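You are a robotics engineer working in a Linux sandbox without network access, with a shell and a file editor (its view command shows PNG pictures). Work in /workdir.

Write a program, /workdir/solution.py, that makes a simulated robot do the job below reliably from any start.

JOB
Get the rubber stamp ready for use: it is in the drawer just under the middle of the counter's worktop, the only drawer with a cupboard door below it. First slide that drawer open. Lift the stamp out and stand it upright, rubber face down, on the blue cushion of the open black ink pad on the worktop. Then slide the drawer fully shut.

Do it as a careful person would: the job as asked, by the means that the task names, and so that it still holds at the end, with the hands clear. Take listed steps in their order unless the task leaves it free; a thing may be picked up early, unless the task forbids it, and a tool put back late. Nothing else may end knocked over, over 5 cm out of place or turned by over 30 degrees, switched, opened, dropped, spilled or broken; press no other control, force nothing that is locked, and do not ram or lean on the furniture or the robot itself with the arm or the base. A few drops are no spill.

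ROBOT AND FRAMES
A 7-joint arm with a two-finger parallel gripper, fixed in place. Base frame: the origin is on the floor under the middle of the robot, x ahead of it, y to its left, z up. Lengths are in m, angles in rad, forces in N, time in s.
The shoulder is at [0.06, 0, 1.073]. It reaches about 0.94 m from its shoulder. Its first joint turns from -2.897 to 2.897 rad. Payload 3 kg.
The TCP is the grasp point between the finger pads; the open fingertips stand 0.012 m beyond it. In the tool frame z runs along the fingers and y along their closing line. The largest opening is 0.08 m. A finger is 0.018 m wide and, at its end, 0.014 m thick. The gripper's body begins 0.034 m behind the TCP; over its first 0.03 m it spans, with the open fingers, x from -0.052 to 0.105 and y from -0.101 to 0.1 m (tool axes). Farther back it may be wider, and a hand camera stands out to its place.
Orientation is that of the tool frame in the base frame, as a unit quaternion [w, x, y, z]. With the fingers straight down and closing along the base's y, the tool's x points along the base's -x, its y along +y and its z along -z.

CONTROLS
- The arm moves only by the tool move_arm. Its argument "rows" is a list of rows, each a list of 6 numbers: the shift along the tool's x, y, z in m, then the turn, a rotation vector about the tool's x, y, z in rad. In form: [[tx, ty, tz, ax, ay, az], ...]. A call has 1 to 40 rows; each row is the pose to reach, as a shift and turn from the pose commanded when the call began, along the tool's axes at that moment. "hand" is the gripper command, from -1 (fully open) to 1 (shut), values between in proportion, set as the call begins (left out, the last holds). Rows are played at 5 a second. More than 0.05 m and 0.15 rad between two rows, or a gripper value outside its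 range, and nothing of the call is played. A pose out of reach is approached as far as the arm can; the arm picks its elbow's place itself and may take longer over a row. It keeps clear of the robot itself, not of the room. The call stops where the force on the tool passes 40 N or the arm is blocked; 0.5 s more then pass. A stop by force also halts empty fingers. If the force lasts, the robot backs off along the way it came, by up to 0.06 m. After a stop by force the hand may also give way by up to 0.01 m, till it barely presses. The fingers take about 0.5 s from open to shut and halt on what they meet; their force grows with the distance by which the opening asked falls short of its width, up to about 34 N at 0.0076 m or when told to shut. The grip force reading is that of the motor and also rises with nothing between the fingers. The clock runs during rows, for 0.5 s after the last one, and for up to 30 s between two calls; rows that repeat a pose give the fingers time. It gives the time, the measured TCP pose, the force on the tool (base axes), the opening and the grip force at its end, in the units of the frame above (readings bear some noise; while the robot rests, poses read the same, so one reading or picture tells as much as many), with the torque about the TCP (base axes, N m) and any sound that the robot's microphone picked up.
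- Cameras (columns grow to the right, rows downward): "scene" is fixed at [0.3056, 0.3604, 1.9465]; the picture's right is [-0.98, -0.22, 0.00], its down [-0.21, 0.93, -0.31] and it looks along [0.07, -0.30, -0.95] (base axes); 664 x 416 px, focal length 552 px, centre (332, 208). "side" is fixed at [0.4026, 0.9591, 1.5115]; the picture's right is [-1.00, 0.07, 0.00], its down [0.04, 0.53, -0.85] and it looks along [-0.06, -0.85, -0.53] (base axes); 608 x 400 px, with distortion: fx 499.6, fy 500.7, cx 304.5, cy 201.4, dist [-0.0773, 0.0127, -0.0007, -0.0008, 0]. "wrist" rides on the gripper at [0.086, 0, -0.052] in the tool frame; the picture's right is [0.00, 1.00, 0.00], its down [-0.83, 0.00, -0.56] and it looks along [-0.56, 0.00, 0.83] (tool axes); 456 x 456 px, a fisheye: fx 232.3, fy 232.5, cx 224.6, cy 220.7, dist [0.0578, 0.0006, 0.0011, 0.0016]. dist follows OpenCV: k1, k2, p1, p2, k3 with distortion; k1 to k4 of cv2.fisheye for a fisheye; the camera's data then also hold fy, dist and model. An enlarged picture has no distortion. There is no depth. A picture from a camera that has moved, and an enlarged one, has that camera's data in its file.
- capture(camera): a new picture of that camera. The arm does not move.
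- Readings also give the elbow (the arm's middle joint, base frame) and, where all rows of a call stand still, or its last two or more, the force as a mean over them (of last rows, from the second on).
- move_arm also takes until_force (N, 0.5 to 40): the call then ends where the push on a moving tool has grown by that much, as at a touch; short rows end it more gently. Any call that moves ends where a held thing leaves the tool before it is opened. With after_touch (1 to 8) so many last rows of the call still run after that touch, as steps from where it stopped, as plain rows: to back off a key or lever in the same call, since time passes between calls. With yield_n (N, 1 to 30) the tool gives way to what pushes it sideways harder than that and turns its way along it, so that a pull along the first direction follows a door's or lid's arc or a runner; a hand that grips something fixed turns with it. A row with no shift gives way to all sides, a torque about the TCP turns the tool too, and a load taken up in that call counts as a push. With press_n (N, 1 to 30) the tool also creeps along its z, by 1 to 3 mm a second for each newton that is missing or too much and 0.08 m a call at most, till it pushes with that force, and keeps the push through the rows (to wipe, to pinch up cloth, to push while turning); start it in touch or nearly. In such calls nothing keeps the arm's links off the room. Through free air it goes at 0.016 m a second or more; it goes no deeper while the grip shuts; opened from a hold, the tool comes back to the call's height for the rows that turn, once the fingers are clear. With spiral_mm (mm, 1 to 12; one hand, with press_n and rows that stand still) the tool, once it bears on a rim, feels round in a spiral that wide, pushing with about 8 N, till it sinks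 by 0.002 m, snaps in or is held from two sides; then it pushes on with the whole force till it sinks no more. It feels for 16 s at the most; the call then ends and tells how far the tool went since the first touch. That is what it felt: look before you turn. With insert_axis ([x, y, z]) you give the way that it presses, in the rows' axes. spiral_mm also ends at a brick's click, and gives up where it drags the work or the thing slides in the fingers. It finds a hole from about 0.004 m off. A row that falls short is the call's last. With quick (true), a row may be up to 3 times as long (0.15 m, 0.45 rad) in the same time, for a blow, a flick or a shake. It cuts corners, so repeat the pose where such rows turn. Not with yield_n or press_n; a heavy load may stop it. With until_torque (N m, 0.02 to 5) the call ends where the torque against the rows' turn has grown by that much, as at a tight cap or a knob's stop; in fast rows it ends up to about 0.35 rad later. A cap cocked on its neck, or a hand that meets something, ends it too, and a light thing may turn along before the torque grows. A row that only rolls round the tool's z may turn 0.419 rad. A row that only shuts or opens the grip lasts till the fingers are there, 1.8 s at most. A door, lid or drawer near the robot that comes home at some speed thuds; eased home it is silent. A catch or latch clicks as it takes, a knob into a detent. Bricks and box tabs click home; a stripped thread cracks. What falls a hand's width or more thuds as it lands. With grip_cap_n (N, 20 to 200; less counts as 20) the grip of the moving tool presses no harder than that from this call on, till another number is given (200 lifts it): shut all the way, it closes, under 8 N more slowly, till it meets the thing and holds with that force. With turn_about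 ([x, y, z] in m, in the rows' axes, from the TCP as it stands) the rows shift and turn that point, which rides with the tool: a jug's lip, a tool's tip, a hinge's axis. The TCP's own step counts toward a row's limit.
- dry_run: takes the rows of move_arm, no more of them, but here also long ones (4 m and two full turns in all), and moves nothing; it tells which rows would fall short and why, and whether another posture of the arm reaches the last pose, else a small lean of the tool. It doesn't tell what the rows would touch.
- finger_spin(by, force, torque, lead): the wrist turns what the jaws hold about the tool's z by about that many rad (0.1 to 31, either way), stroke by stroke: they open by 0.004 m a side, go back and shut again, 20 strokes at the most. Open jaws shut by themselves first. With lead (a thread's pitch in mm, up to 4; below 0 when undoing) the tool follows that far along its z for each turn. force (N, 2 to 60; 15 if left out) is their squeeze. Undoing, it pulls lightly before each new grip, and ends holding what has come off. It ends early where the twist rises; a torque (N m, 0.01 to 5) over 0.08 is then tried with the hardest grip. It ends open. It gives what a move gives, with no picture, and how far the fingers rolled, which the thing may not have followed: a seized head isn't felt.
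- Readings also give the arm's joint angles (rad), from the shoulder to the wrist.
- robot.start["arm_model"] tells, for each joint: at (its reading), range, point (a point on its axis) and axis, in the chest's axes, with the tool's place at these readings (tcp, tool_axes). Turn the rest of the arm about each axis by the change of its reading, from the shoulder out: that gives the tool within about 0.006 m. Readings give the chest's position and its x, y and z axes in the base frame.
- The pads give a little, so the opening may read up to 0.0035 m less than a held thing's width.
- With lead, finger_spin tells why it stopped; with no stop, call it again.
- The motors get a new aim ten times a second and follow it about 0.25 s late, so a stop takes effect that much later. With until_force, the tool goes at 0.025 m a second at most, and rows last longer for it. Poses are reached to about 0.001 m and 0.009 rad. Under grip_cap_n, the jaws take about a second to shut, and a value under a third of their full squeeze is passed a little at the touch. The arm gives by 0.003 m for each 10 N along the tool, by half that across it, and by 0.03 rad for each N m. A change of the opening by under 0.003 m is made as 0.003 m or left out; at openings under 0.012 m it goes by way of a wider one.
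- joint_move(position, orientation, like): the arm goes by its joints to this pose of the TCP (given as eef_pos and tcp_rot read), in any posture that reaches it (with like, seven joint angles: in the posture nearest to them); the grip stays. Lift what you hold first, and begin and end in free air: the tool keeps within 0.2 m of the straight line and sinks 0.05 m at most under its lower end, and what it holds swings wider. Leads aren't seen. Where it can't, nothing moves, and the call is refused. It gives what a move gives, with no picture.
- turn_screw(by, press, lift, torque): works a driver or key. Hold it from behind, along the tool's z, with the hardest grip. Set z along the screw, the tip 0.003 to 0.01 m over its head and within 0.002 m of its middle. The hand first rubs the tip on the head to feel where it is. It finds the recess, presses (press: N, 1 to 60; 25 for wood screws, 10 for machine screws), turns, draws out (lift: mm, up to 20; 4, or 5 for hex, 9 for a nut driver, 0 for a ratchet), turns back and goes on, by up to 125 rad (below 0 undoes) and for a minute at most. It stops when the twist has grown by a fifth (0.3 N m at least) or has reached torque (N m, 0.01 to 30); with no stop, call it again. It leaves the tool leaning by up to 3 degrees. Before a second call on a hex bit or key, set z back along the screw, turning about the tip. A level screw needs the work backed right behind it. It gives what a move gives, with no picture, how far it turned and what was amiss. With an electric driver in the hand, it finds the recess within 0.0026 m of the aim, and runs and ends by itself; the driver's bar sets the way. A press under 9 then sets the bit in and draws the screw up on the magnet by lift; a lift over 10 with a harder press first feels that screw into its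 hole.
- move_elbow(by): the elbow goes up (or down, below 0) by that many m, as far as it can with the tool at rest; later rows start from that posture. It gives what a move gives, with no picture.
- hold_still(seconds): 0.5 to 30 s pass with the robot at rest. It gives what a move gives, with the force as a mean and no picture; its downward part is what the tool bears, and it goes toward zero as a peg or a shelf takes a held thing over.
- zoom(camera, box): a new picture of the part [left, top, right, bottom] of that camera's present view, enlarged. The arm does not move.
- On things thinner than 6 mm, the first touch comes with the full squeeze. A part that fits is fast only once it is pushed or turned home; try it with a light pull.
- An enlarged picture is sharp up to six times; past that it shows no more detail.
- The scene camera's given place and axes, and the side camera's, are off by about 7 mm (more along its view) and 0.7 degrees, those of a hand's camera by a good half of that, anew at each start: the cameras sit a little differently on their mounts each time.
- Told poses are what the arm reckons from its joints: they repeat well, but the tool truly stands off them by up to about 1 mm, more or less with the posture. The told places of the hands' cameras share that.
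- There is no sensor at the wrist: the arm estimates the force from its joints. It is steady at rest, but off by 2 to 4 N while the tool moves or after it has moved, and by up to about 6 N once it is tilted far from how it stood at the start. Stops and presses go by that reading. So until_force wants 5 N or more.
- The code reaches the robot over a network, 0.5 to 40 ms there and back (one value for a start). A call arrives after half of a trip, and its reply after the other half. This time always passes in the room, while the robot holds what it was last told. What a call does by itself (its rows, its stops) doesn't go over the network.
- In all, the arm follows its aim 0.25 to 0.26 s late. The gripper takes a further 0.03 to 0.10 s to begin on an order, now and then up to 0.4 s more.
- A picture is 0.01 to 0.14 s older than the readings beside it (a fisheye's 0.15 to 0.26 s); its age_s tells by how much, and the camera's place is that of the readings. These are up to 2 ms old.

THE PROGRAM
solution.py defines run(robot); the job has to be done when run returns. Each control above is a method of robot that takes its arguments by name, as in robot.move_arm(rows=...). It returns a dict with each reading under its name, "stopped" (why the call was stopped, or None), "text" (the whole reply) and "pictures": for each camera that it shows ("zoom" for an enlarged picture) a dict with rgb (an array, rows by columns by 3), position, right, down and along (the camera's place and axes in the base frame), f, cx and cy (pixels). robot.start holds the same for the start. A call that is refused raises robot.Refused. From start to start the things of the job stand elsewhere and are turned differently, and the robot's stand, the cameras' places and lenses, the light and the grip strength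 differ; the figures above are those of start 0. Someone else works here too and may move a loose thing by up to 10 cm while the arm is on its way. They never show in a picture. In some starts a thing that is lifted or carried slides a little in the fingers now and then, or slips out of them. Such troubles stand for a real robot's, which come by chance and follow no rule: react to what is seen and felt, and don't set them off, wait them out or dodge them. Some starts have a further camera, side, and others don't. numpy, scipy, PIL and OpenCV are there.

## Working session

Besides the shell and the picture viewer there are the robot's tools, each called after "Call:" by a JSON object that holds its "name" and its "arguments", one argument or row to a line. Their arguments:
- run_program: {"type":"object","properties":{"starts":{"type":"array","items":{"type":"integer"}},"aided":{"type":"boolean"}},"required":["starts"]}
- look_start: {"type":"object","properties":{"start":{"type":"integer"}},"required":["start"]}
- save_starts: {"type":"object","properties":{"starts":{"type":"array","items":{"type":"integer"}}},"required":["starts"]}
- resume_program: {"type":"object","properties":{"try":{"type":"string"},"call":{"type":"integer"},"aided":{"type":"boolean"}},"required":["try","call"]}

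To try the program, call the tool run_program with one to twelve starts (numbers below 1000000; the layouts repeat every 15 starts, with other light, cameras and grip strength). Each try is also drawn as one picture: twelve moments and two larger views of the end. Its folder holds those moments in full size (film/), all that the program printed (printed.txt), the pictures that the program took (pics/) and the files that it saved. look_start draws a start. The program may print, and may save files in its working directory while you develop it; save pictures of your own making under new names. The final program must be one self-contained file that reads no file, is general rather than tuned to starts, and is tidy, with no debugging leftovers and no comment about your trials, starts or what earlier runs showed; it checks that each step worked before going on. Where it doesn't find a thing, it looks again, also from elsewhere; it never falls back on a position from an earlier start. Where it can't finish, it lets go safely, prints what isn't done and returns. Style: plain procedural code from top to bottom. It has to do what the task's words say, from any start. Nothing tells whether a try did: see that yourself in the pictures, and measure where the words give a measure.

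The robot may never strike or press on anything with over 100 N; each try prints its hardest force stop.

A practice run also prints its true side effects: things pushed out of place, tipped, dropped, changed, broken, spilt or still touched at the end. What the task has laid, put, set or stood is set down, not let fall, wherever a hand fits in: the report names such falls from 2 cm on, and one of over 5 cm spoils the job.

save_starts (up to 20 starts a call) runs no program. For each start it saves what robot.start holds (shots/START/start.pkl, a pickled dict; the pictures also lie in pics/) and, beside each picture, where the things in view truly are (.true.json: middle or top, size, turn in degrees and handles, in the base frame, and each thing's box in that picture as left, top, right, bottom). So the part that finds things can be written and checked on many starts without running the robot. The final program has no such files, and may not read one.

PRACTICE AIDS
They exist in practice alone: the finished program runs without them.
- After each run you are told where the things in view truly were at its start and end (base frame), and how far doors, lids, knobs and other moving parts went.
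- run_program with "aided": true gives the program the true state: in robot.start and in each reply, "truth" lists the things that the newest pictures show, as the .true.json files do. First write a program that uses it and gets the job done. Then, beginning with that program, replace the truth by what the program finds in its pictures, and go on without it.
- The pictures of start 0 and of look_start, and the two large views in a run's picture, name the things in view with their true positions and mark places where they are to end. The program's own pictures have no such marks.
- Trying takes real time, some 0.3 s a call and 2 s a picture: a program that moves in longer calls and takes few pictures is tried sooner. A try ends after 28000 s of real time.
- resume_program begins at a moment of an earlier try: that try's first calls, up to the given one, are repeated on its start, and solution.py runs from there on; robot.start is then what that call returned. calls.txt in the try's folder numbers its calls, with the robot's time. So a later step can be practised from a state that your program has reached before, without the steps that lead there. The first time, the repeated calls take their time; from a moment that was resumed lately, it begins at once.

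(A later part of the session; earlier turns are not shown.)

```bash
cd /workdir && sed -n 420,800p solution.py
```

```text
        lines = [(0, WORKTOP_Z, bright / 0.1, narrow, 1), (0, 0.87, -yellow / 0.04, narrow, 1),
                 (FRONT_U, PLINTH_Z, yellow / 0.16, narrow, 1), (0, WORKTOP_Z, grain(picture) / 0.5, 2.5 * narrow, 0.4)]
        for (u, z, image, width, weight), (i, angle) in product(lines[:count], enumerate(headings)):
            inward, left, _ = turn(angle * UP).T
            strip = sample(picture, image, grid(u * inward + z * UP, inward, left, distances, along))
            rise = 2.5 * width * ndimage.gaussian_filter1d(strip, width, axis=0, order=1, truncate=2.5)
            in_front = distances - picture["position"] @ inward > 0.12 * (picture["position"][2] - z)
            votes[i] += weight * np.nansum(np.tanh(rise), 1) * (in_front | (z == WORKTOP_Z))
    i, j = np.unravel_index(votes.argmax(), votes.shape)
    return headings[i], distances[j]


def place_counter(job, pictures, near):
    """Set the counter's frame on the worktop's edge, abreast of a point; the last picture has the last word."""
    angle, distance = strongest_edge(pictures, np.radians(np.arange(-180, 180, 1.5)), np.arange(0.2, 1.0, 0.008), 4)
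    angle, distance = strongest_edge(pictures[-1:], angle + np.radians(np.arange(-2.5, 2.5, 0.1)),
                                     distance + np.arange(-0.03, 0.03, 0.001), 2)
    job.axes = turn(angle * UP)
    job.origin = job.axes @ [distance, near @ job.axes[:, 1], 0]


def handle_merits(job, picture, vs):
    """How clearly each place along the counter has a top drawer's chrome bar, and no other bar below it."""
    rgb = cv2.GaussianBlur(picture["rgb"], (0, 0), 1.0)
    soft, around = (yellowness({"log": np.log(image + np.float32(6))}) for image in (rgb, cv2.medianBlur(rgb, 21)))
    chrome = np.tanh((around - soft) / 0.08).clip(0) + 0 * brightness(picture)
    bar = [(0.006 + 0.125 * abs(v), v, 0) for v in np.linspace(-0.07, 0.07, 29)]
    beyond = [(0.015, side * v, 0) for v, side in product(np.linspace(0.1, 0.16, 13), (-1, 1))]
    best_bars = []
    for zs in HANDLE_Z + np.arange(-0.015, 0.016, 0.003), np.arange(0.48, 0.7, 0.004):
        middles = grid(job.origin, job.axes[:, 1], UP, vs, zs)[:, :, None]
        on, off = (sample(picture, chrome, middles + np.array(part) @ job.axes.T).mean(2) for part in (bar, beyond))
        best_bars.append(np.nan_to_num(on - off).max(1))
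    return ndimage.gaussian_filter1d(best_bars[0] - ndimage.maximum_filter1d(best_bars[1], 15).clip(0), 2)


def gap_merits(job, picture, vs):
    """How clearly a dark gap between two fronts runs down the counter at each place along it."""
    points = grid(to_base(job, FRONT_U, 0, 0), job.axes[:, 1], UP, vs, np.arange(0.4, 0.83, 0.005))
    grooves = ndimage.gaussian_filter1d(sample(picture, brightness(picture), points), 1.5, axis=0, order=2)
    return ndimage.gaussian_filter1d(np.nan_to_num(np.tanh(grooves / 0.013)).mean(1).clip(0), 1)


def see_drawer(job, picture):
    """Where along the counter the drawer over the cupboard door is, or None."""
    vs = np.arange(-0.9, 0.9, 0.003)
    handles = handle_merits(job, picture, vs)
    gaps = sum(gap_merits(job, picture, vs + side * FRONT_HALF_WIDTH) for side in (-1, 1))
    merit = (handles + 0.25 * gaps) * (handles > 0.15)
    return vs[merit.argmax()] if merit.max() > 0.4 else None


def measure_edge(job, pictures):
    """A steep look from close by tells the distance of the worktop's edge best."""
    stances = product((0, 0.1, -0.1, 0.2, -0.2), (0, 0.4, -0.4))
    if view_from(job, [(to_base(job, -0.01, v, 1.04), job.axes @ pointing(yaw)) for v, yaw in stances]):
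        place_counter(job, [*pictures, look(job)], job.origin)


def find_drawer(job, first_pictures, aside):
    """Look at the counter's front from place to place, till the drawer is seen twice at one spot."""
    pictures = list(first_pictures)
    sidesteps, seen = [0.25, -0.5, 0.75, -1.0, 0.5, 0.0], False
    while sidesteps:
        stances = [(u, aside + side * shift, tilt) for shift, side, (u, tilt) in product(
            (0, 0.1, 0.2, 0.3), (1, -1), [(-0.25, 0.65), (-0.18, 0.55)])]
        view_from(job, [(to_base(job, u, v, 1.07), job.axes @ pointing(0, tilt)) for u, v, tilt in stances])
        pictures.append(look(job))
        place_counter(job, pictures, job.origin)
        v = see_drawer(job, pictures[-1])
        confirmed = seen and v is not None and abs(v) < 0.02
        sidestep = sidesteps.pop(0) if seen or v is None else 0.0
        job.origin = to_base(job, 0, sidestep if v is None else v, 0)
        if confirmed:
            return measure_edge(job, pictures)
        seen = v is not None
    raise Setback("the drawer is nowhere to be seen")


# ---------------------------------------------------------------- finding the cushion and the stamp

def match_rectangle(evidence, step, yaws):
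    """Best cell, yaw and merit for a cushion in a map of +1 (blue), -1 (not blue) and 0 (hidden)."""
    reach = np.arange(-int(0.074 / step), int(0.074 / step) + 1) * step
    cells, best = grid(0, *np.eye(3)[:2], reach, reach), (None, 0, -1)
    for yaw in yaws:
        outside = (np.abs(cells @ turn(yaw * UP))[..., :2] - CUSHION_SIZE / 2).max(2)
        inside, rim = np.clip(0.5 - outside / step, 0, 1), np.clip(0.5 - (outside - 0.009) / step, 0, 1)
        kernel = (2 * inside - rim) / rim.sum()
        agreeing = cv2.filter2D(evidence, -1, kernel, borderType=cv2.BORDER_CONSTANT)
        known = cv2.filter2D(np.abs(evidence), -1, np.abs(kernel), borderType=cv2.BORDER_CONSTANT)
        blue = cv2.filter2D(evidence.clip(0), -1, inside / inside.sum(), borderType=cv2.BORDER_CONSTANT)
        merit = (agreeing + 0.1) / (known + 0.1) * np.minimum(blue / 0.25, 1) + 0.02 * blue
        if merit.max() > best[2]:
            best = np.unravel_index(merit.argmax(), merit.shape), yaw, merit.max()
    return best


def see_cushion(job, picture):
    """The middle and yaw of a blue rectangle of the cushion's size on the worktop, or None."""
    evidence = np.clip((tint(picture, [-1, 0, 1]) - 0.3) / 0.08, -1, 1)
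    covered = cv2.dilate(np.uint8(wood(picture) > 0.5), np.ones((5, 5)))
    for outline in cv2.findContours(covered, cv2.RETR_EXTERNAL, cv2.CHAIN_APPROX_SIMPLE)[0]:
        cv2.fillConvexPoly(covered, cv2.convexHull(outline), 1)
    evidence[(covered > 0) & (evidence < 0)] = 0
    middle, yaw = to_base(job, 0.3, -0.1, CUSHION_Z), 0.0
    for step, half_u, half_v, turns in (0.004, 0.36, 0.9, range(-90, 90, 6)), (0.001, 0.085, 0.085, range(-6, 7)):
        points = grid(middle, *job.axes.T[:2], np.arange(-half_u, half_u, step), np.arange(-half_v, half_v, step))
        from_above = np.nan_to_num(sample(picture, evidence, points))
        cell, yaw, merit = match_rectangle(from_above, step, yaw + np.radians(turns))
        middle = points[cell]
    return (middle, yaw + heading(job.axes[:, 0])) if merit > 0.82 else None


def wood(picture):
    """How surely each pixel has the orange-brown of the stamp, from 0 to 1."""
    return np.clip((tint(picture, [1, -0.7, -0.3]) - 0.1) / 0.12, 0, 1)


def expected_wood(picture, view, stamp, blur):
    """How much wood each ray of a view would show with the stamp at this pose.

    Rubber that faces down is too dark to show, and the near side of the block may bear the white label."""
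    eye, rays = (picture["position"] - stamp[0]) @ stamp[1], view.rays @ stamp[1]
    balls = np.outer(STEM_Z, UP) - eye
    stem = (np.sqrt(np.abs((balls ** 2).sum(1) - (rays @ balls.T) ** 2)) - STEM_RADII).min(1)
    normals = unit(np.cross(rays[:, None], np.eye(3)) + 1e-9)
    unseen = 0.002 * abs(stamp[1][2, 2]) * UP
    boxes = (BLOCK_MIDDLE + unseen, BLOCK_HALF - unseen), (LABEL_MIDDLE * [1, np.sign(eye[1]), 1], LABEL_HALF)
    block, label = ((np.abs(normals @ (middle - eye)) - np.abs(normals) @ half).max(1) for middle, half in boxes)
    cover = expit(-np.minimum(stem, block) / blur)
    label = cover * expit(-label / blur)
    return cover - label * np.clip(label @ (cover - view.wood) / (label @ label + 1e-6), 0, 1)


def rays_around(job, picture, middle):
    """Rays that pass near a point unhindered, how much wood each shows, and their spacing there."""
    distance = np.linalg.norm(middle - picture["position"])
    stride = max(int(0.002 * picture["f"] / distance), 1)
    rays, shown = picture["rays"][::stride, ::stride], wood(picture)[::stride, ::stride]
    near = np.linalg.norm(rays - unit(middle - picture["position"]), axis=2) < 0.065 / distance
    rays, shown = rays[near], shown[near]
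    on_the_way = picture["position"] + rays[:, None] * np.linspace(0, distance, 40)[:, None]
    blocked = box_distance(to_counter(job, on_the_way), furniture(job.opening)) < 0.002
    free = ~(blocked & (on_the_way[..., 2] > middle[2] + 0.02)).any(1) & np.isfinite(shown)
    return SimpleNamespace(rays=rays[free], wood=shown[free], spacing=stride * distance / picture["f"])


def fit_stamp(picture, view, guess, slack):
    """The pose near the guess that best covers the wood in view, and the share that overlaps.

    slack tells by how much the knob may be off along x, y, z, and the stamp turned about them."""
    def pose(change):
        rot = turn(change[3:] * slack[3:]) @ guess[1]
        return guess[0] + guess[1] @ KNOB + change[:3] * slack[:3] - rot @ KNOB, rot

    def misfit(change, blur):
        return np.r_[(expected_wood(picture, view, pose(change), blur) - view.wood) * view.spacing / 0.003, change]

    change = np.zeros(6)
    for blur in 0.002, 0.3 * view.spacing:
        change = least_squares(misfit, change, args=(blur,), ftol=1e-3, max_nfev=20).x
    cover = expected_wood(picture, view, pose(change), blur)
    either = max(np.maximum(cover, view.wood).sum(), 0.0009 / view.spacing ** 2)
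    return pose(change), np.minimum(cover, view.wood).sum() / either


def resting(rot, middle, level):
    """The pose of the stamp, turned like this, that rests on a level under the given middle."""
    lowest = min(rot[2] @ BLOCK_MIDDLE - np.abs(rot[2]) @ BLOCK_REACH, rot[2] @ KNOB - STEM_RADII[-1])
    return np.r_[(middle - rot @ STAMP_MIDDLE)[:2], level - lowest], rot


def may_rest_at(job, point, level):
    u, v, _ = to_counter(job, point)
    if level < WORKTOP_Z:
        return FRONT_U + 0.027 < u + job.opening < 0.5 and abs(v) < DRAWER_HALF_WIDTH
    return job.stamp_near is not None and u > 0 and np.linalg.norm((point - job.stamp_near)[:2]) < 0.3


def wholly_in_view(picture, view, stamp):
    """Whether the knob and both ends of the block lie among the unhindered rays."""
    parts = np.array([KNOB, BLOCK_MIDDLE + [0.027, 0, 0], BLOCK_MIDDLE - [0.027, 0, 0]])
    offsets = stamp[0] + parts @ stamp[1].T - picture["position"]
    return (np.linalg.norm(np.cross(view.rays[:, None], offsets), axis=2).min(0) < 0.004).all()


def slack_on(level):
    """How uncertain a resting stamp's pose is: on the worktop it may rest on flat things."""
    rise, lean = (0.0003, 0.005) if level < WORKTOP_Z else (0.02, 0.05)
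    return np.array([0.02, 0.02, rise, lean, lean, 1])


def see_stamp(job, picture):
    """The pose of the stamp, standing or lying, in the drawer or near where it was let go; or None."""
    wooden = np.uint8(wood(picture) > 0.5)
    blobs = ndimage.label(cv2.dilate(wooden, np.ones((11, 11))))[0] * wooden
    sizes = np.bincount(blobs.ravel())
    postures = [np.eye(3), turn([np.pi / 2, 0, 0]), turn([0, np.radians(109), 0])]
    eye, found, best = picture["position"], None, 0.7
    for blob, level in product(np.argsort(-sizes[1:])[:12] + 1, (DRAWER_FLOOR_Z, WORKTOP_Z)):
        ray = unit(picture["rays"][blobs == blob].mean(0))
        steepness = max(-ray[2], 0.05)
        distance = (eye[2] - level - 0.025) / steepness
        middle, area = eye + distance * ray, sizes[blob] * (distance / picture["f"]) ** 2
        if not (may_rest_at(job, middle, level) and 0.0006 < area < 0.008 and distance / steepness < 0.75):
            continue
        view = rays_around(job, picture, middle)
        for posture in postures:
            height = (resting(posture, middle, level)[0] + posture @ STAMP_MIDDLE)[2]
            guesses = [resting(turn(yaw * UP) @ posture, eye + ray * (eye[2] - height) / steepness, level)
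                       for yaw in np.radians(range(0, 360, 15))]
            guess = min(guesses, key=lambda g: np.abs(expected_wood(picture, view, g, 0.002) - view.wood).sum())
            pose, overlap = fit_stamp(picture, view, guess, slack_on(level))
            if overlap > best:
                found, best = pose if wholly_in_view(picture, view, pose) else None, overlap
    return found


def see_again(job, picture, stamp, slack):
    """The pose of the stamp if the picture shows it about where it was taken to be, else None."""
    view = rays_around(job, picture, stamp[0] + stamp[1] @ STAMP_MIDDLE)
    pose, overlap = fit_stamp(picture, view, stamp, slack)
    return pose if overlap > 0.7 else None


# ---------------------------------------------------------------- planning the stamp's moves

def upright(stamp):
    return stamp[1][2, 2] > 0.95


def way_down(job, place, rot):
    """Corner poses for the empty hand from a clear height down to a pose, keeping off the worktop's edge."""
    near = place - 0.04 * rot[:, 2]
    u, v, z = to_counter(job, near)
    if place[2] < WORKTOP_Z:
        u = min(u, -0.09)
    return [(to_base(job, u, v, max(z, CLEAR_Z)), rot), (near, rot), (place, rot)]


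def way_across(job, start, end, care, inset):
    """Corner poses of a carry that stays over the drawer, or by an inset inside the worktop's edge.

    With care, from 0 to 1, it keeps to the drawer's middle, and low where it doesn't leave the drawer."""
    ends = to_counter(job, np.array([start[0], end[0]]))
    in_drawer = ends[:, 0] < 0.03 * (ends[:, 2] < WORKTOP_Z)
    height = CARRY_Z - 0.15 * care * in_drawer.all()
    halves = []
    for (u, v, z), inside, other_v in zip(ends, in_drawer, ends[::-1, 1]):
        if inside:
            u, v = min(u + care * (MIDDLE_U - u), -0.09), v * (1 - care)
        half = [(u, v, z), (u, v, max(z, height))]
        if inside and not in_drawer.all():
            side = np.clip(other_v, -DRAWER_HALF_WIDTH, DRAWER_HALF_WIDTH)
            half += [(0.02, side * (0.6 - 0.4 * care), height), (inset, side, height)]
        elif not inside and abs(other_v - v) > 0.1:
            half += [(max(u, inset), v, height)]
        halves.append(half)
    places = job.origin + np.array(halves[0] + halves[1][::-1]) @ job.axes.T
    lengths = np.r_[0, 0, np.cumsum(np.linalg.norm(np.diff(places[1:-1], axis=0), axis=1) + 1e-6)]
    parts = np.r_[lengths / lengths[-1], 1]
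    return [*zip(places, turn(np.outer(parts, turn_between(start[1], end[1]))) @ start[1]), end]


def grip_pose(stamp, grasp):
    return stamp[0] + stamp[1] @ grasp.place, stamp[1] @ grasp.rot


def grasp_between(stamp, tool, width, cost=0.0):
    """A grasp is the tool's pose in the stamp's frame, with the width between the fingers."""
    return SimpleNamespace(place=(tool[0] - stamp[0]) @ stamp[1], rot=stamp[1].T @ tool[1], width=width, cost=cost)


def fits_hand(grasp):
    """Whether the stamp stays clear of the gripper's body and of the fingers' sides."""
    block = BLOCK_MIDDLE + BLOCK_REACH * list(product(np.linspace(-1, 1, 9), (-1, 0, 1), (-1, 1)))
    knob = KNOB + STEM_RADII[-1] * unit(np.array(list(product((-1, 0, 1), repeat=3))) + 1e-9)
    x, y, z = ((np.vstack([block, knob]) - grasp.place) @ grasp.rot).T
    body = z < np.interp(x, [-0.03, -0.026, 0.026, 0.03], [-0.04, -0.029, -0.029, -0.052])
    fingers = (np.abs(x) < 0.011) & (np.abs(np.abs(y) - grasp.width / 2 - 0.015) < 0.011) & (z < 0.013)
    return not (body | fingers).any()


def grasps_on(job, stamp):
    """Grasps on the knob and, if the stamp lies, on its neck and its block."""
    place, rot = stamp
    knob = place + rot @ KNOB
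    if upright(stamp):
        holds = [(knob, job.axes @ turn(yaw * UP)[:, 1], 0.03, 0) for yaw in np.radians(range(0, 180, 15))]
        tilts = 0, 20, 35, 45, 52, -20, -35, -50, -65
    else:
        across = unit(np.cross(rot[:, 2], UP))
        ends = [place + rot @ (BLOCK_MIDDLE + [x, 0, 0]) + 0.004 * UP for x in (-0.022, 0.022)]
        holds = [(knob, across, 0.03, 0), (place + rot @ STAMP_MIDDLE + 0.001 * UP, across, 0.015, 0.3)]
        holds += [(knob, turn(yaw * UP) @ across, 0.03, 0.4) for yaw in (-0.4, 0.4)]
        ends = [end for end in ends if end[2] > knob[2]]
        holds += [(end, rot[:, 2], 0.017, 0.2) for end in ends]
        holds += [(np.mean(ends, 0), across, 2 * BLOCK_REACH @ np.abs(across @ rot), 0.5)] if ends else []
        tilts = 0, 15, 25, 33, -20, -38, -45, -52
    for (point, closing, width, cost), side, tilt in product(holds, (1, -1), tilts):
        down = unit(closing * closing[2] - UP)
        tool = np.column_stack([np.cross(side * closing, down), side * closing, down]) @ turn([0, -np.radians(tilt), 0])
        yield grasp_between(stamp, (point + 0.002 * (UP - tool[:, 2]), tool), width, cost)


def awkwardness(tool):
    """A hand that points down, or leans with its camera low, sees best what it holds."""
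    return 0.3 * np.arccos(-tool[2, 2].clip(-1, 1)) + 0.1 * (tool[2, 0] > 0.1)


def failures_like(job, tool):
    """How often a grip at about this pose has come to nothing."""
    return sum(shift < 0.012 and twist < 0.3 for shift, twist in (apart(tool, grip) for grip in job.failed_grips))


def plan_move(job, stamp, targets):
    """The best way to take the stamp to one of the target poses with a single grasp, or None."""
    grasps = list(filter(fits_hand, grasps_on(job, stamp)))
    descents = [way_down(job, *grip_pose(stamp, grasp)) for grasp in grasps]
    descents = [[top, *fill_in([top, near], 4), pick] for top, near, pick in descents]
    options = []
    for i, target in product(np.flatnonzero(rate_ways(job, descents, job.opening)[1]), targets):
        (*_, near, pick), put = descents[i], grip_pose(target, grasps[i])
        fingers_foul = upright(target) and grasps[i].place[2] < 0.025
        if put[1][2, 2] < -0.2 and abs(put[1][2, 1]) < 0.4 and not fingers_foul:
            across = fill_in([near, *way_across(job, near, shifted(put, 0.022 * UP), 0, 0.06)], 18)
            cost = grasps[i].cost + awkwardness(put[1]) + 0.05 * apart(near, put)[1] + 0.3 * failures_like(job, pick)
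            options.append((grasps[i], target, cost, [*descents[i], near, *across, put]))
    if not options:
        return None
    grasps, ends, costs, ways = zip(*options)
    postures, merits = rate_ways(job, ways, job.opening)
    best = np.argmax(np.where(merits > 0, merits - costs, -9))
    if merits[best] == 0:
        return None
    return SimpleNamespace(stamp=stamp, grasp=grasps[best], touch=grip_pose(stamp, grasps[best]), target=ends[best],
                           posture=postures[best], worth=merits[best] - costs[best])


def top_spots(stamp):
    """The highest places on the stamp's block and knob."""
    place, rot = stamp
    block = place + (BLOCK_MIDDLE + np.outer([-0.022, 0, 0.022], [1, 0, 0])) @ rot.T
    block[:, 2] += np.abs(rot[2]) @ (BLOCK_REACH - [0.022, 0, 0])
    spots = np.vstack([block, place + rot @ KNOB + STEM_RADII[-1] * UP])
    return spots[spots[:, 2] > spots[:, 2].max() - 0.005]


def plan_drag(job, stamp):
    """The best way for the shut fingers to bear on the stamp and draw it toward the drawer's middle, or None."""
    to_middle = (to_base(job, MIDDLE_U, 0, 0) - stamp[0]) * [1, 1, 0]
    if stamp[0][2] > WORKTOP_Z - 0.01 or np.linalg.norm(to_middle) < 0.08:
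        return None
    shift, touches, ways = 0.1 * unit(to_middle), [], []
    leans = product(np.radians(range(0, 360, 15)), (0, 0.3, -0.3), (0, 0.35, -0.35, 0.7, -0.7))
    for (yaw, roll, tilt), spot in product(leans, top_spots(stamp)):
        rot = job.axes @ turn(yaw * UP) @ turn([roll, 0, 0]) @ pointing(0, tilt)
        lowest_edge = np.tanh(-10 * rot[2]) * [0.009, 0.012, 0.012]
        touch = spot - rot @ lowest_edge, rot
        top, near, over = way_down(job, *shifted(touch, 0.005 * UP))
        touches.append(touch)
        ways.append([top, *fill_in([top, near], 4), over, touch, *fill_in([touch, shifted(touch, shift)], 3)])
    postures, merits = rate_ways(job, ways, job.opening)
    costs = [awkwardness(touch[1]) + 0.3 * failures_like(job, touch) for touch in touches]
    best = np.argmax(np.where(merits > 0, merits - costs, -9))
    if merits[best] == 0:
        return None
    return SimpleNamespace(grasp=None, touch=touches[best], shift=shift, posture=postures[best])


def cushion_targets(cushion):
    place, yaw = cushion
    return [(place, turn((yaw + half) * UP)) for half in (0, np.pi)]


def drawer_targets(job, rot, step):
    """The stamp at rest in the open part of the drawer, turned from rot by steps of so many degrees."""
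    middle = to_base(job, MIDDLE_U, 0, 0)
    return [resting(turn(yaw * UP) @ rot, middle, DRAWER_FLOOR_Z) for yaw in np.radians(range(0, 360, step))]
```

```bash
cd /workdir && sed -n 800,1189p solution.py
```

```text
def next_move(job, stamp, cushion):
    """Straight to the cushion where that is easy; else to a better stand in the drawer; else a drag to the open."""
    direct = plan_move(job, stamp, cushion_targets(cushion))
    at_rest = upright(stamp) and np.linalg.norm(stamp[0] - to_base(job, MIDDLE_U, 0, DRAWER_FLOOR_Z)) < 0.05
    if direct and (direct.worth > 0.4 or at_rest or stamp[0][2] > WORKTOP_Z - 0.01):
        return direct
    if at_rest:
        raise Setback("the cushion is out of reach")
    stands = drawer_targets(job, np.eye(3), 60 if upright(stamp) else 15)
    move = plan_move(job, stamp, stands) or direct
    if not upright(stamp) and (move is None or move.worth < -0.1):
        easy = [pose for pose in drawer_targets(job, stamp[1], 45)
                if (later := plan_move(job, pose, stands)) and later.worth > (move.worth + 0.1 if move else -9)]
        move = plan_move(job, stamp, easy) or move
    if move is None or move.worth < -0.6:
        move = plan_drag(job, stamp) or move
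    if move is None:
        raise Setback("the stamp is out of reach")
    return move


# ---------------------------------------------------------------- the drawer

def handle_pose(job, opening, yaw):
    """Level hand with one finger over the bar and one under it; a yawed hand grips off centre."""
    off = -0.05 * yaw if abs(yaw) > 0.4 else 0.0
    rot = job.axes @ turn(yaw * UP) @ turn([np.copysign(np.pi / 2, yaw), 0, 0]) @ pointing(0, np.pi / 2)
    return to_base(job, 0.125 * abs(off) - opening, off, HANDLE_Z), rot


def way_off_handle(job, opening, yaw):
    """Corner poses that draw the open fingers off the bar and lift the hand over the drawer's front."""
    place, rot = handle_pose(job, opening, yaw)
    back = place - rot[:, 2] * (0.1 if opening < 0.1 else 0.03 + 0.025 * abs(yaw))
    return [(back, rot), (back + 0.19 * UP, rot)]


def widest_opening(job):
    """How far the drawer comes out before it nears its end stop or the robot's stand."""
    rim = np.array([(x, y, 0) for x in np.linspace(*STAND[:, 0], 40) for y in np.linspace(*STAND[:, 1], 40)])
    u, v, _ = to_counter(job, rim).T
    return min(DRAWER_TRAVEL, FRONT_U - 0.008 - u[np.abs(v) < 0.26].max(initial=-9))


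def plan_pull(job):
    """The hand's yaw under the worktop and further out, the opening, and the posture to begin in."""
    side = np.copysign(1, to_counter(job, job.shoulder)[1])
    pairs = [(side * a, side * b) for a, b in product((0.01, 0.17, 0.35), (0.01, 0.17, 0.35, 0.6, 0.85, 1.05))]
    for opening in widest_opening(job) - np.arange(0, 0.2, 0.015):
        ways = []
        for first, second in pairs:
            holds = (0, first), (REGRIP_AT, first), (REGRIP_AT, second), (opening, second)
            corners = [way_off_handle(job, 0, first)[0], *(handle_pose(job, *hold) for hold in holds),
                       *way_off_handle(job, opening, second)]
            legs = zip(corners, corners[1:], [2, 3, 4, 6, 1, 4])
            ways.append(corners[:1] + [pose for *leg, count in legs for pose in fill_in(leg, count)])
        openings = np.interp(range(21), [2, 5, 9, 15], [0, REGRIP_AT, REGRIP_AT, opening])
        postures, merits = rate_ways(job, ways, openings)
        costs = [0.25 * (first != second) + 0.1 * abs(second) for first, second in pairs]
        best = np.argmax(np.where(merits > 0.15, merits - costs, -9))
        if merits[best] > 0.15:
            return pairs[best], opening, postures[best]
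    raise Setback("the drawer's handle is out of reach")


def take_handle(job, yaw):
    """Slide the open fingers over the bar and shut them; if they miss it, feel for it further in."""
    for _ in range(5):
        set_jaws(job, 0.045)
        if not go(job, handle_pose(job, job.opening, yaw), step=0.01, until_force=12):
            raise Setback("the hand met something at the handle")
        if 0.007 < set_jaws(job, 0, yield_n=6) < 0.016:
            return
        if job.opening < -0.01:
            break
        job.opening -= 0.015
    raise Setback("the fingers missed the handle")


def slide_drawer(job, opening):
    """Slide the held drawer, easing it into and out of motion so that nothing in it topples."""
    start, first = job.pose[0], job.opening
    count = min(int(abs(opening - first) / 0.013) + 6, 40)
    parts = (1 - np.cos(np.pi * np.arange(1, count + 1) / count)) / 2
    places = start + np.outer(parts * (first - opening), job.axes[:, 0])
    reply = job.robot.move_arm(rows=as_rows(job, places, np.array([job.pose[1]] * count)), yield_n=8)
    note(job, reply)
    job.opening = first - (job.pose[0] - start) @ job.axes[:, 0]


def bring_drawer_to(job, opening, yaw):
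    """Take the handle and slide the drawer, with a new grip if the handle gets away."""
    for _ in range(3):
        take_handle(job, yaw)
        slide_drawer(job, opening)
        if job.reading["finger_gap"] > 0.007 and abs(job.opening - opening) < 0.02:
            return
    raise Setback("the drawer doesn't follow the hand")


def leave_handle(job, yaw):
    set_jaws(job, 0.045)
    for pose in way_off_handle(job, job.opening, yaw):
        reach(job, pose)


def pull_drawer(job):
    job.yaws, opening, posture = plan_pull(job)
    first, second = job.yaws
    swing_to(job, posture)
    if second != first:
        bring_drawer_to(job, REGRIP_AT, first)
    bring_drawer_to(job, opening, second)
    leave_handle(job, second)
    job.handle_posture = np.array(job.reading["joint angles"])


def open_drawer(job):
    """Find the drawer and pull it out; while it stays shut, look for it anew from aside."""
    pictures = [prepare(job, picture, camera == "wrist") for camera, picture in job.robot.start["pictures"].items()]
    place_counter(job, pictures, job.pose[0])
    for aside in 0.0, 0.12, -0.12:
        find_drawer(job, pictures, aside)
        try:
            return pull_drawer(job)
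        except (Setback, job.robot.Refused) as setback:
            if job.opening > 0.01:
                raise
            print(f"Trying again: {setback}")
            let_go(job)
            job.opening = 0.0
    raise Setback("the drawer stays shut")


def press_home(job, force):
    """Push the held drawer in till it bears with that force; tells whether it is shut."""
    start = job.pose[0]
    go(job, shifted(job.pose, (max(job.opening, 0) + 0.01) * job.axes[:, 0]), step=0.0015, until_force=force)
    job.opening -= (job.pose[0] - start) @ job.axes[:, 0]
    return job.clicked or job.opening < 0.0005


def shut_drawer(job):
    first, second = job.yaws
    job.clicked = False
    set_jaws(job, 0.045)
    swing_to(job, job.handle_posture)
    reach(job, *way_off_handle(job, job.opening, second)[::-1])
    if second != first:
        bring_drawer_to(job, REGRIP_AT, second)
    bring_drawer_to(job, 0.015, first)
    if not (press_home(job, 12) or press_home(job, 25) or job.opening < 0.004):
        raise Setback("the drawer doesn't go fully home")
    leave_handle(job, first)


# ---------------------------------------------------------------- moving the stamp

def search(job, see, spots):
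    """Look for a thing with the cameras as they are, then from over one spot of the counter after another."""
    for spot in [None, *spots]:
        if spot is not None:
            u, v = spot
            stances = product((0, 0.1, 0.2), (0, 0.7, -0.7, 1.5, -1.5))
            if not view_from(job, [(to_base(job, u - back, v, 1.1), job.axes @ pointing(yaw, 0.1 + back))
                                   for back, yaw in stances]):
                continue
        found = see()
        if found:
            return found
    return None


def spot_cushion(job):
    """The cushion as the wrist camera sees it, or failing that, one of the fixed cameras."""
    for camera in ["wrist", *(name for name in job.robot.start["pictures"] if name != "wrist")]:
        cushion = see_cushion(job, look(job, camera))
        if cushion:
            return cushion
    return None


def find_stamp(job):
    spots = [(-0.2, 0), (-0.28, 0), (-0.12, 0.1), (-0.12, -0.1)]
    if job.stamp_near is not None:
        spots.insert(0, to_counter(job, job.stamp_near)[:2])
    stamp = search(job, lambda: see_stamp(job, look(job)), spots)
    if stamp is None:
        raise Setback("the stamp is nowhere to be seen")
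    return stamp


def find_cushion(job):
    cushion = search(job, lambda: spot_cushion(job), [(0.15, -0.3), (0.15, 0), (0.15, -0.55), (0.15, 0.3)])
    if cushion is None:
        raise Setback("the ink pad is nowhere to be seen")
    return cushion


def like(stamp, other):
    """The stamp's pose or its twin, half a turn about its stem, whichever is nearer to the other."""
    twins = [(stamp[0], stamp[1] @ turn(half * UP)) for half in (0, np.pi)]
    return min(twins, key=lambda twin: apart(twin, other)[1])


def hover_over_stamp(job, move):
    """Take the open hand to where the move begins, and give the stamp's pose as seen from there."""
    set_jaws(job, move.grasp.width + (0.03 if upright(move.stamp) else 0.02))
    swing_to(job, move.posture)
    return like(see_stamp(job, look(job)) or move.stamp, move.stamp)


def way_to_stamp(job, stamp, move):
    """Corner poses down to the planned grasp, on the stamp as it is seen now."""
    shift, twist = apart(stamp, move.stamp)
    if shift > 0.03 or twist > 0.4:
        raise Setback("the stamp has moved")
    place, rot = grip_pose(stamp, move.grasp)
    return way_down(job, place, grip_pose(move.stamp, move.grasp)[1] if upright(stamp) else rot)


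def pick_up(job, stamp, move):
    """Grasp the stamp as planned, after a last look from close by, and lift it a little."""
    grasp = move.grasp
    top, near, pick = way_to_stamp(job, stamp, move)
    reach(job, top, near)
    stamp = see_again(job, look(job), stamp, slack_on(pick[0][2]))
    if stamp is None:
        raise Setback("the stamp isn't under the hand")
    _, near, pick = way_to_stamp(job, stamp, move)
    reach(job, near)
    if not go(job, pick, step=0.005, until_force=8):
        raise Setback("the hand met something on its way to the stamp")
    if abs(set_jaws(job, 0) - grasp.width) > 0.006:
        raise Setback("the fingers missed the stamp")
    job.grasp = grasp_between(stamp, job.pose, grasp.width)
    reach(job, near, step=0.015)


def holding(job):
    return job.grasp is not None and job.reading["finger_gap"] > job.grasp.width / 2


def check_grasp(job, picture):
    """See how the stamp sits in the fingers now."""
    rot = job.pose[1] @ job.grasp.rot.T
    slack = np.array([0.003, 0.003, 0.003, 0.08, 0.08, 0.15])
    stamp = see_again(job, picture, (job.pose[0] - rot @ job.grasp.place, rot), slack)
    if stamp:
        job.grasp = grasp_between(stamp, job.pose, job.grasp.width)


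def carry(job, targets):
    """Carry the held stamp to just over the target that the arm reaches best, and give that target."""
    options, ways = [], []
    for target, care, inset in product(targets, (1, 0.5, 0), (0.16, 0.11, 0.06)):
        put = grip_pose(target, job.grasp)
        corners = way_across(job, job.pose, shifted(put, 0.022 * UP), care, inset)
        options.append((target, corners, 0.3 * care + 2 * inset - 0.03 * apart(job.pose, put)[1]))
        ways.append(stack([*fill_in([job.pose, *corners], 30), put]))
    merits = follow(job, np.tile(job.reading["joint angles"], (len(ways), 1)), *stack(ways), job.opening)
    best = np.argmax(np.where(merits > 0, merits.clip(0, 0.5) + [worth for _, _, worth in options], -9))
    if merits[best] == 0:
        raise Setback("there is no way to the place for the stamp")
    target, corners, _ = options[best]
    reach(job, *corners, step=0.02)
    return target


def hover_over_cushion(job, target):
    """Bring the held stamp over the cushion, wherever that is by now, and give its pose there."""
    for _ in range(4):
        target = carry(job, [target, (target[0], turn(np.pi * UP) @ target[1])])
        picture = look(job)
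        check_grasp(job, picture)
        cushion = see_cushion(job, picture)
        if cushion is None:
            reach(job, shifted(job.pose, 0.08 * UP))
        seen = cushion or spot_cushion(job)
        if seen is None:
            break
        target = like(cushion_targets(seen)[0], target)
        shift, twist = apart(grip_pose(target, job.grasp), job.pose)
        if cushion and shift < 0.04 and twist < 0.35:
            return target
    raise Setback("the cushion isn't under the stamp")


def set_down(job, target):
    """Lower the held stamp till it bears on its support, let it go and draw back."""
    put = grip_pose(target, job.grasp)
    reach(job, shifted(put, 0.012 * UP), step=0.005)
    go(job, shifted(put, -0.008 * UP), step=0.001, until_force=6)
    if not holding(job):
        raise Setback("the stamp slipped out")
    let_go(job)


def let_go(job):
    """Open the fingers and take the hand up clear of the things."""
    set_jaws(job, job.grasp.width + 0.02 if job.grasp else job.reading["finger_gap"] + 0.01)
    if job.grasp:
        job.stamp_near, job.grasp = job.pose[0], None
    if job.pose[0][2] < CLEAR_Z:
        for pose in way_down(job, *job.pose)[1::-1]:
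            go(job, pose, step=0.02)


def free_hand(job):
    """After a setback: set down what is still held, in the drawer if that can be done, and let go."""
    if holding(job):
        try:
            return set_down(job, carry(job, drawer_targets(job, job.pose[1] @ job.grasp.rot.T, 45)))
        except Setback as setback:
            print(f"Letting go here: {setback}")
    if holding(job):
        go(job, shifted(job.pose, (DRAWER_FLOOR_Z + 0.018 - job.pose[0][2]) * UP), step=0.003, until_force=6)
    let_go(job)


def drag_stamp(job, move):
    """Draw the stamp out of a corner where no grasp fits, with the shut fingers bearing lightly on it."""
    top, near, over = way_down(job, *shifted(move.touch, 0.005 * UP))
    set_jaws(job, 0)
    swing_to(job, move.posture)
    reach(job, top, near)
    if go(job, over, step=0.005, until_force=8):
        go(job, shifted(move.touch, -0.008 * UP), step=0.001, until_force=6)
    go(job, shifted(job.pose, move.shift), step=0.005, press_n=6)
    job.failed_grips.append(move.touch)
    let_go(job)


def stands_on(stamp, cushion):
    """Whether the stamp is upright with the whole of its rubber face on the cushion."""
    corners = [stamp[0] + stamp[1] @ [x, y, 0] for x, y in np.array(list(product((-1, 1), repeat=2))) * RUBBER_HALF]
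    over = np.abs((corners - cushion[0]) @ turn(cushion[1] * UP))
    return upright(stamp) and (over < [*(CUSHION_SIZE / 2 - 0.006), 0.016]).all()


def stamp_to_cushion(job):
    """Move the stamp, grasp by grasp, till it is seen to stand on the cushion."""
    for _ in range(40):
        stamp = find_stamp(job)
        job.stamp_near = stamp[0]
        cushion = find_cushion(job)
        if stands_on(stamp, cushion):
            return
        move = next_move(job, stamp, cushion)
        try:
            if move.grasp is None:
                drag_stamp(job, move)
                continue
            stamp = hover_over_stamp(job, move)
            if stands_on(stamp, cushion):
                return
            pick_up(job, stamp, move)
            if move.target[0][2] > WORKTOP_Z:
                target = hover_over_cushion(job, move.target)
            else:
                target = carry(job, [move.target])
                check_grasp(job, look(job))
            set_down(job, target)
        except (Setback, job.robot.Refused) as setback:
            print(f"Trying again: {setback}")
            job.failed_grips.append(move.touch)
            free_hand(job)
    raise Setback("the stamp keeps going astray")


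# ---------------------------------------------------------------- the job

def run(robot):
    job = SimpleNamespace(robot=robot, camera_shift=np.zeros(3), opening=0.0, clicked=False,
                          grasp=None, stamp_near=None, failed_grips=[])
    job.shoulder = np.array(robot.start["chest position"]) + robot.start["arm_model"]["point"][0]
    note(job, robot.start)
    calibrate_wrist(job, robot.start["pictures"]["wrist"])
    steps = [("open the drawer", open_drawer), ("stand the stamp on the cushion", stamp_to_cushion),
             ("shut the drawer", shut_drawer)]
    for i, (_, step) in enumerate(steps):
        try:
            step(job)
        except (Setback, robot.Refused) as setback:
            print(f"Stopped: {setback}. Not done: {', '.join(name for name, _ in steps[i:])}.")
            free_hand(job)
            return
    print("The stamp stands on the cushion and the drawer is shut.")
```

Call:
{"name": "run_program", "arguments": {
  "starts": [510,511,512,513,514,515,516,517],
  "aided": false
}}

```text
start 510: the program ran to its end; ended at 139 s after 61 calls; force stops 0; side effects: none; picture: runs/033_start510/film.png
truly, at the start (base frame, m): left counter cupboard drawer middle [0.876, 0.297, 0.779], slid to 0.0 (shut 0.0, open 0.475); ink pad top [0.737, -0.053, 0.924], turned -41.0 degrees
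truly, at the end (base frame, m): left counter cupboard drawer middle [0.876, 0.297, 0.779], slid to -0.0 (shut 0.0, open 0.475); rubber stamp middle [0.739, -0.05, 0.963], turned -40.0 degrees; ink pad top [0.737, -0.053, 0.924], turned -41.0 degrees; kitchen scale tare button middle [0.742, 0.195, 0.929], slid to -0.0 (shut 0.0, open 0.002); kitchen scale middle [0.828, 0.25, 0.919], turned -90.0 degrees; scoop middle [0.778, 0.58, 0.931], turned -90.0 degrees; ink pad middle [0.761, -0.026, 0.918], turned -41.0 degrees
truly, parts that move: left counter cupboard drawer slides from 0 (shut) to 475 (open) mm: 0 at the start, 0 to 462.9 on the way, -0 at the end; kitchen scale tare button slides from 0 (shut) to 2 (open) mm: -0 at the start, -0 to -0 on the way, -0 at the end; left counter cupboard door turns from 0 (shut) to 94 (open) degrees: 0 at the start, 0 to 0 on the way, 0 at the end
The stamp stands on the cushion and the drawer is shut.

start 511: the program ran to its end; ended at 137 s after 64 calls; force stops 0; side effects: none; picture: runs/033_start511/film.png
truly, at the start (base frame, m): left counter cupboard drawer middle [0.9, -0.126, 0.779], slid to 0.0 (shut 0.0, open 0.475); ink pad top [0.606, -0.173, 0.924], turned -138.0 degrees; ink pad middle [0.63, -0.2, 0.918], turned -138.0 degrees; kitchen scale tare button middle [0.733, -0.104, 0.929], slid to -0.0 (shut 0.0, open 0.002); kitchen scale middle [0.833, -0.126, 0.919], turned -135.0 degrees
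truly, at the end (base frame, m): left counter cupboard drawer middle [0.9, -0.126, 0.779], slid to 0.0 (shut 0.0, open 0.475); rubber stamp middle [0.605, -0.173, 0.963], turned 42.0 degrees; ink pad top [0.606, -0.173, 0.924], turned -138.0 degrees; kitchen scale tare button middle [0.733, -0.104, 0.929], slid to -0.0 (shut 0.0, open 0.002); kitchen scale middle [0.833, -0.126, 0.919], turned -135.0 degrees; ink pad middle [0.63, -0.2, 0.918], turned -138.0 degrees; scoop middle [1.031, 0.143, 0.931], turned -135.0 degrees
truly, parts that move: left counter cupboard drawer slides from 0 (shut) to 475 (open) mm: 0 at the start, 0 to 463 on the way, 0 at the end; kitchen scale tare button slides from 0 (shut) to 2 (open) mm: -0 at the start, -0 to -0 on the way, -0 at the end; left counter cupboard door turns from 0 (shut) to 94 (open) degrees: 0 at the start, 0 to 0 on the way, 0 at the end
The stamp stands on the cushion and the drawer is shut.

start 512: the program ran to its end; ended at 135 s after 61 calls; force stops 0; side effects: none; picture: runs/033_start512/film.png
truly, at the start (base frame, m): left counter cupboard drawer middle [0.726, 0.548, 0.779], slid to 0.0 (shut 0.0, open 0.475); ink pad top [0.736, 0.194, 0.924], turned -141.0 degrees; coin middle [0.578, -0.05, 0.911], turned -80.0 degrees; coin middle [0.598, -0.11, 0.911], turned -130.0 degrees; coin middle [0.658, -0.08, 0.911], turned -180.0 degrees; ink pad middle [0.759, 0.166, 0.918], turned -141.0 degrees; kitchen scale tare button middle [0.592, 0.445, 0.929], slid to -0.0 (shut 0.0, open 0.002)
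truly, at the end (base frame, m): left counter cupboard drawer middle [0.726, 0.548, 0.779], slid to 0.0 (shut 0.0, open 0.475); rubber stamp middle [0.736, 0.195, 0.963], turned -141.0 degrees; ink pad top [0.736, 0.194, 0.924], turned -141.0 degrees; kitchen scale tare button middle [0.592, 0.445, 0.929], slid to -0.0 (shut 0.0, open 0.002); kitchen scale middle [0.678, 0.5, 0.919], turned -90.0 degrees; scoop middle [0.628, 0.83, 0.931], turned -90.0 degrees
truly, parts that move: left counter cupboard drawer slides from 0 (shut) to 475 (open) mm: 0 at the start, 0 to 462.6 on the way, 0 at the end; kitchen scale tare button slides from 0 (shut) to 2 (open) mm: -0 at the start, -0 to -0 on the way, -0 at the end; left counter cupboard door turns from 0 (shut) to 94 (open) degrees: 0 at the start, 0 to 0 on the way, 0 at the end; cash box lid turns from 0 (shut) to 105 (open) degrees: -0 at the start, -0 to -0 on the way, -0 at the end
The stamp stands on the cushion and the drawer is shut.

start 513: the program ran to its end; ended at 169 s after 82 calls; force stops 0; side effects: none; picture: runs/033_start513/film.png
truly, at the start (base frame, m): left counter cupboard drawer middle [0.826, 0.447, 0.779], slid to 0.0 (shut 0.0, open 0.475); ink pad top [0.754, 0.004, 0.924], turned -179.0 degrees
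truly, at the end (base frame, m): left counter cupboard drawer middle [0.826, 0.447, 0.779], slid to -0.0 (shut 0.0, open 0.475); rubber stamp middle [0.754, 0.003, 0.963], turned 0.0 degrees; ink pad top [0.754, 0.004, 0.924], turned -179.0 degrees; kitchen scale tare button middle [0.692, 0.345, 0.929], slid to -0.0 (shut 0.0, open 0.002); kitchen scale middle [0.778, 0.4, 0.919], turned -90.0 degrees; scoop middle [0.728, 0.73, 0.931], turned -90.0 degrees
truly, parts that move: left counter cupboard drawer slides from 0 (shut) to 475 (open) mm: 0 at the start, 0 to 450.6 on the way, -0 at the end; kitchen scale tare button slides from 0 (shut) to 2 (open) mm: -0 at the start, -0 to -0 on the way, -0 at the end; left counter cupboard door turns from 0 (shut) to 94 (open) degrees: 0 at the start, 0 to 0 on the way, 0 at the end; cash box lid turns from 0 (shut) to 105 (open) degrees: -0 at the start, -0 to -0 on the way, -0 at the end
The stamp stands on the cushion and the drawer is shut.

start 514: the program ran to its end; ended at 141 s after 65 calls; force stops 0; side effects: none; picture: runs/033_start514/film.png
truly, at the start (base frame, m): left counter cupboard drawer middle [0.498, -0.726, 0.779], slid to 0.0 (shut 0.0, open 0.475); ink pad top [0.009, -0.626, 0.924], turned -76.0 degrees; kitchen scale tare button middle [0.395, -0.592, 0.929], slid to -0.0 (shut 0.0, open 0.002)
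truly, at the end (base frame, m): left counter cupboard drawer middle [0.498, -0.726, 0.779], slid to 0.0001 (shut 0.0, open 0.475); rubber stamp middle [0.008, -0.623, 0.963], turned -76.0 degrees; ink pad top [0.009, -0.626, 0.924], turned -76.0 degrees; kitchen scale tare button middle [0.395, -0.592, 0.929], slid to -0.0 (shut 0.0, open 0.002); kitchen scale middle [0.45, -0.678, 0.919], turned 180.0 degrees; scoop middle [0.78, -0.628, 0.931], turned 180.0 degrees
truly, parts that move: left counter cupboard drawer slides from 0 (shut) to 475 (open) mm: 0 at the start, 0 to 463.4 on the way, 0.1 at the end; kitchen scale tare button slides from 0 (shut) to 2 (open) mm: -0 at the start, -0 to -0 on the way, -0 at the end; left counter cupboard door turns from 0 (shut) to 94 (open) degrees: 0 at the start, 0 to 0 on the way, 0 at the end; cash box key turns from 0 (shut) to 90 (open) degrees: 0 at the start, 0 to 0 on the way, 0 at the end; cash box lid turns from 0 (shut) to 105 (open) degrees: -0 at the start, -0 to -0 on the way, -0 at the end
The stamp stands on the cushion and the drawer is shut.

start 515: the program ran to its end; ended at 130 s after 58 calls; force stops 0; side effects: none; picture: runs/033_start515/film.png
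truly, at the start (base frame, m): left counter cupboard drawer middle [0.676, 0.597, 0.779], slid to 0.0 (shut 0.0, open 0.475); ink pad top [0.619, 0.238, 0.924], turned -22.0 degrees; kitchen scale tare button middle [0.542, 0.495, 0.929], slid to -0.0 (shut 0.0, open 0.002); ink pad middle [0.632, 0.272, 0.918], turned -22.0 degrees; kitchen scale middle [0.628, 0.55, 0.919], turned -90.0 degrees
truly, at the end (base frame, m): left counter cupboard drawer middle [0.675, 0.597, 0.779], slid to 0.0009 (shut 0.0, open 0.475); rubber stamp middle [0.618, 0.238, 0.963], turned -21.0 degrees; ink pad top [0.619, 0.238, 0.924], turned -22.0 degrees; kitchen scale tare button middle [0.542, 0.495, 0.929], slid to -0.0 (shut 0.0, open 0.002); kitchen scale middle [0.628, 0.55, 0.919], turned -90.0 degrees; scoop middle [0.578, 0.88, 0.931], turned -90.0 degrees
truly, parts that move: left counter cupboard drawer slides from 0 (shut) to 475 (open) mm: 0 at the start, 0 to 448.8 on the way, 0.9 at the end; kitchen scale tare button slides from 0 (shut) to 2 (open) mm: -0 at the start, -0 to -0 on the way, -0 at the end; left counter cupboard door turns from 0 (shut) to 94 (open) degrees: 0 at the start, 0 to 0 on the way, 0 at the end; cash box key turns from 0 (shut) to 90 (open) degrees: 0 at the start, 0 to 0 on the way, 0 at the end; cash box lid turns from 0 (shut) to 105 (open) degrees: -0 at the start, -0 to -0 on the way, -0 at the end
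The stamp stands on the cushion and the drawer is shut.

start 516: the program ran to its end; ended at 139 s after 63 calls; force stops 0; side effects: none; picture: runs/033_start516/film.png
truly, at the start (base frame, m): left counter cupboard drawer middle [0.876, 0.298, 0.779], slid to 0.0 (shut 0.0, open 0.475); ink pad top [0.688, -0.177, 0.924], turned -52.0 degrees
truly, at the end (base frame, m): left counter cupboard drawer middle [0.875, 0.298, 0.779], slid to 0.0002 (shut 0.0, open 0.475); rubber stamp middle [0.688, -0.176, 0.963], turned -52.0 degrees; ink pad top [0.688, -0.177, 0.924], turned -53.0 degrees; kitchen scale tare button middle [0.742, 0.195, 0.929], slid to -0.0 (shut 0.0, open 0.002); kitchen scale middle [0.828, 0.25, 0.919], turned -90.0 degrees; scoop middle [0.778, 0.58, 0.931], turned -90.0 degrees
truly, parts that move: left counter cupboard drawer slides from 0 (shut) to 475 (open) mm: 0 at the start, 0 to 463.5 on the way, 0.2 at the end; kitchen scale tare button slides from 0 (shut) to 2 (open) mm: -0 at the start, -0 to -0 on the way, -0 at the end; left counter cupboard door turns from 0 (shut) to 94 (open) degrees: 0 at the start, 0 to 0 on the way, 0 at the end; cash box key turns from 0 (shut) to 90 (open) degrees: 0 at the start, 0 to 0 on the way, 0 at the end; cash box lid turns from 0 (shut) to 105 (open) degrees: -0 at the start, -0 to -0 on the way, -0 at the end
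The stamp stands on the cushion and the drawer is shut.

start 517: the program ran to its end; ended at 139 s after 66 calls; force stops 0; side effects: none; picture: runs/033_start517/film.png
truly, at the start (base frame, m): left counter cupboard drawer middle [0.776, 0.547, 0.779], slid to 0.0 (shut 0.0, open 0.475); ink pad top [0.944, 0.091, 0.924], turned -8.0 degrees; coin middle [0.628, -0.05, 0.911], turned -80.0 degrees; coin middle [0.648, -0.11, 0.911], turned -130.0 degrees; coin middle [0.708, -0.08, 0.911], turned 180.0 degrees; calculator middle [0.678, -0.25, 0.92], turned -96.0 degrees
truly, at the end (base frame, m): left counter cupboard drawer middle [0.776, 0.547, 0.779], slid to 0.0001 (shut 0.0, open 0.475); rubber stamp middle [0.948, 0.09, 0.963], turned 171.0 degrees; ink pad top [0.944, 0.091, 0.924], turned -8.0 degrees; kitchen scale tare button middle [0.642, 0.445, 0.929], slid to -0.0 (shut 0.0, open 0.002); kitchen scale middle [0.728, 0.5, 0.919], turned -90.0 degrees; scoop middle [0.678, 0.83, 0.931], turned -90.0 degrees
truly, parts that move: left counter cupboard drawer slides from 0 (shut) to 475 (open) mm: 0 at the start, 0 to 463 on the way, 0.1 at the end; kitchen scale tare button slides from 0 (shut) to 2 (open) mm: -0 at the start, -0 to -0 on the way, -0 at the end; left counter cupboard door turns from 0 (shut) to 94 (open) degrees: 0 at the start, 0 to 0 on the way, 0 at the end; cash box key turns from 0 (shut) to 90 (open) degrees: 0 at the start, 0 to 0 on the way, 0 at the end; cash box lid turns from 0 (shut) to 105 (open) degrees: -0 at the start, -0 to -0 on the way, -0 at the end
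The stamp stands on the cushion and the drawer is shut.
```

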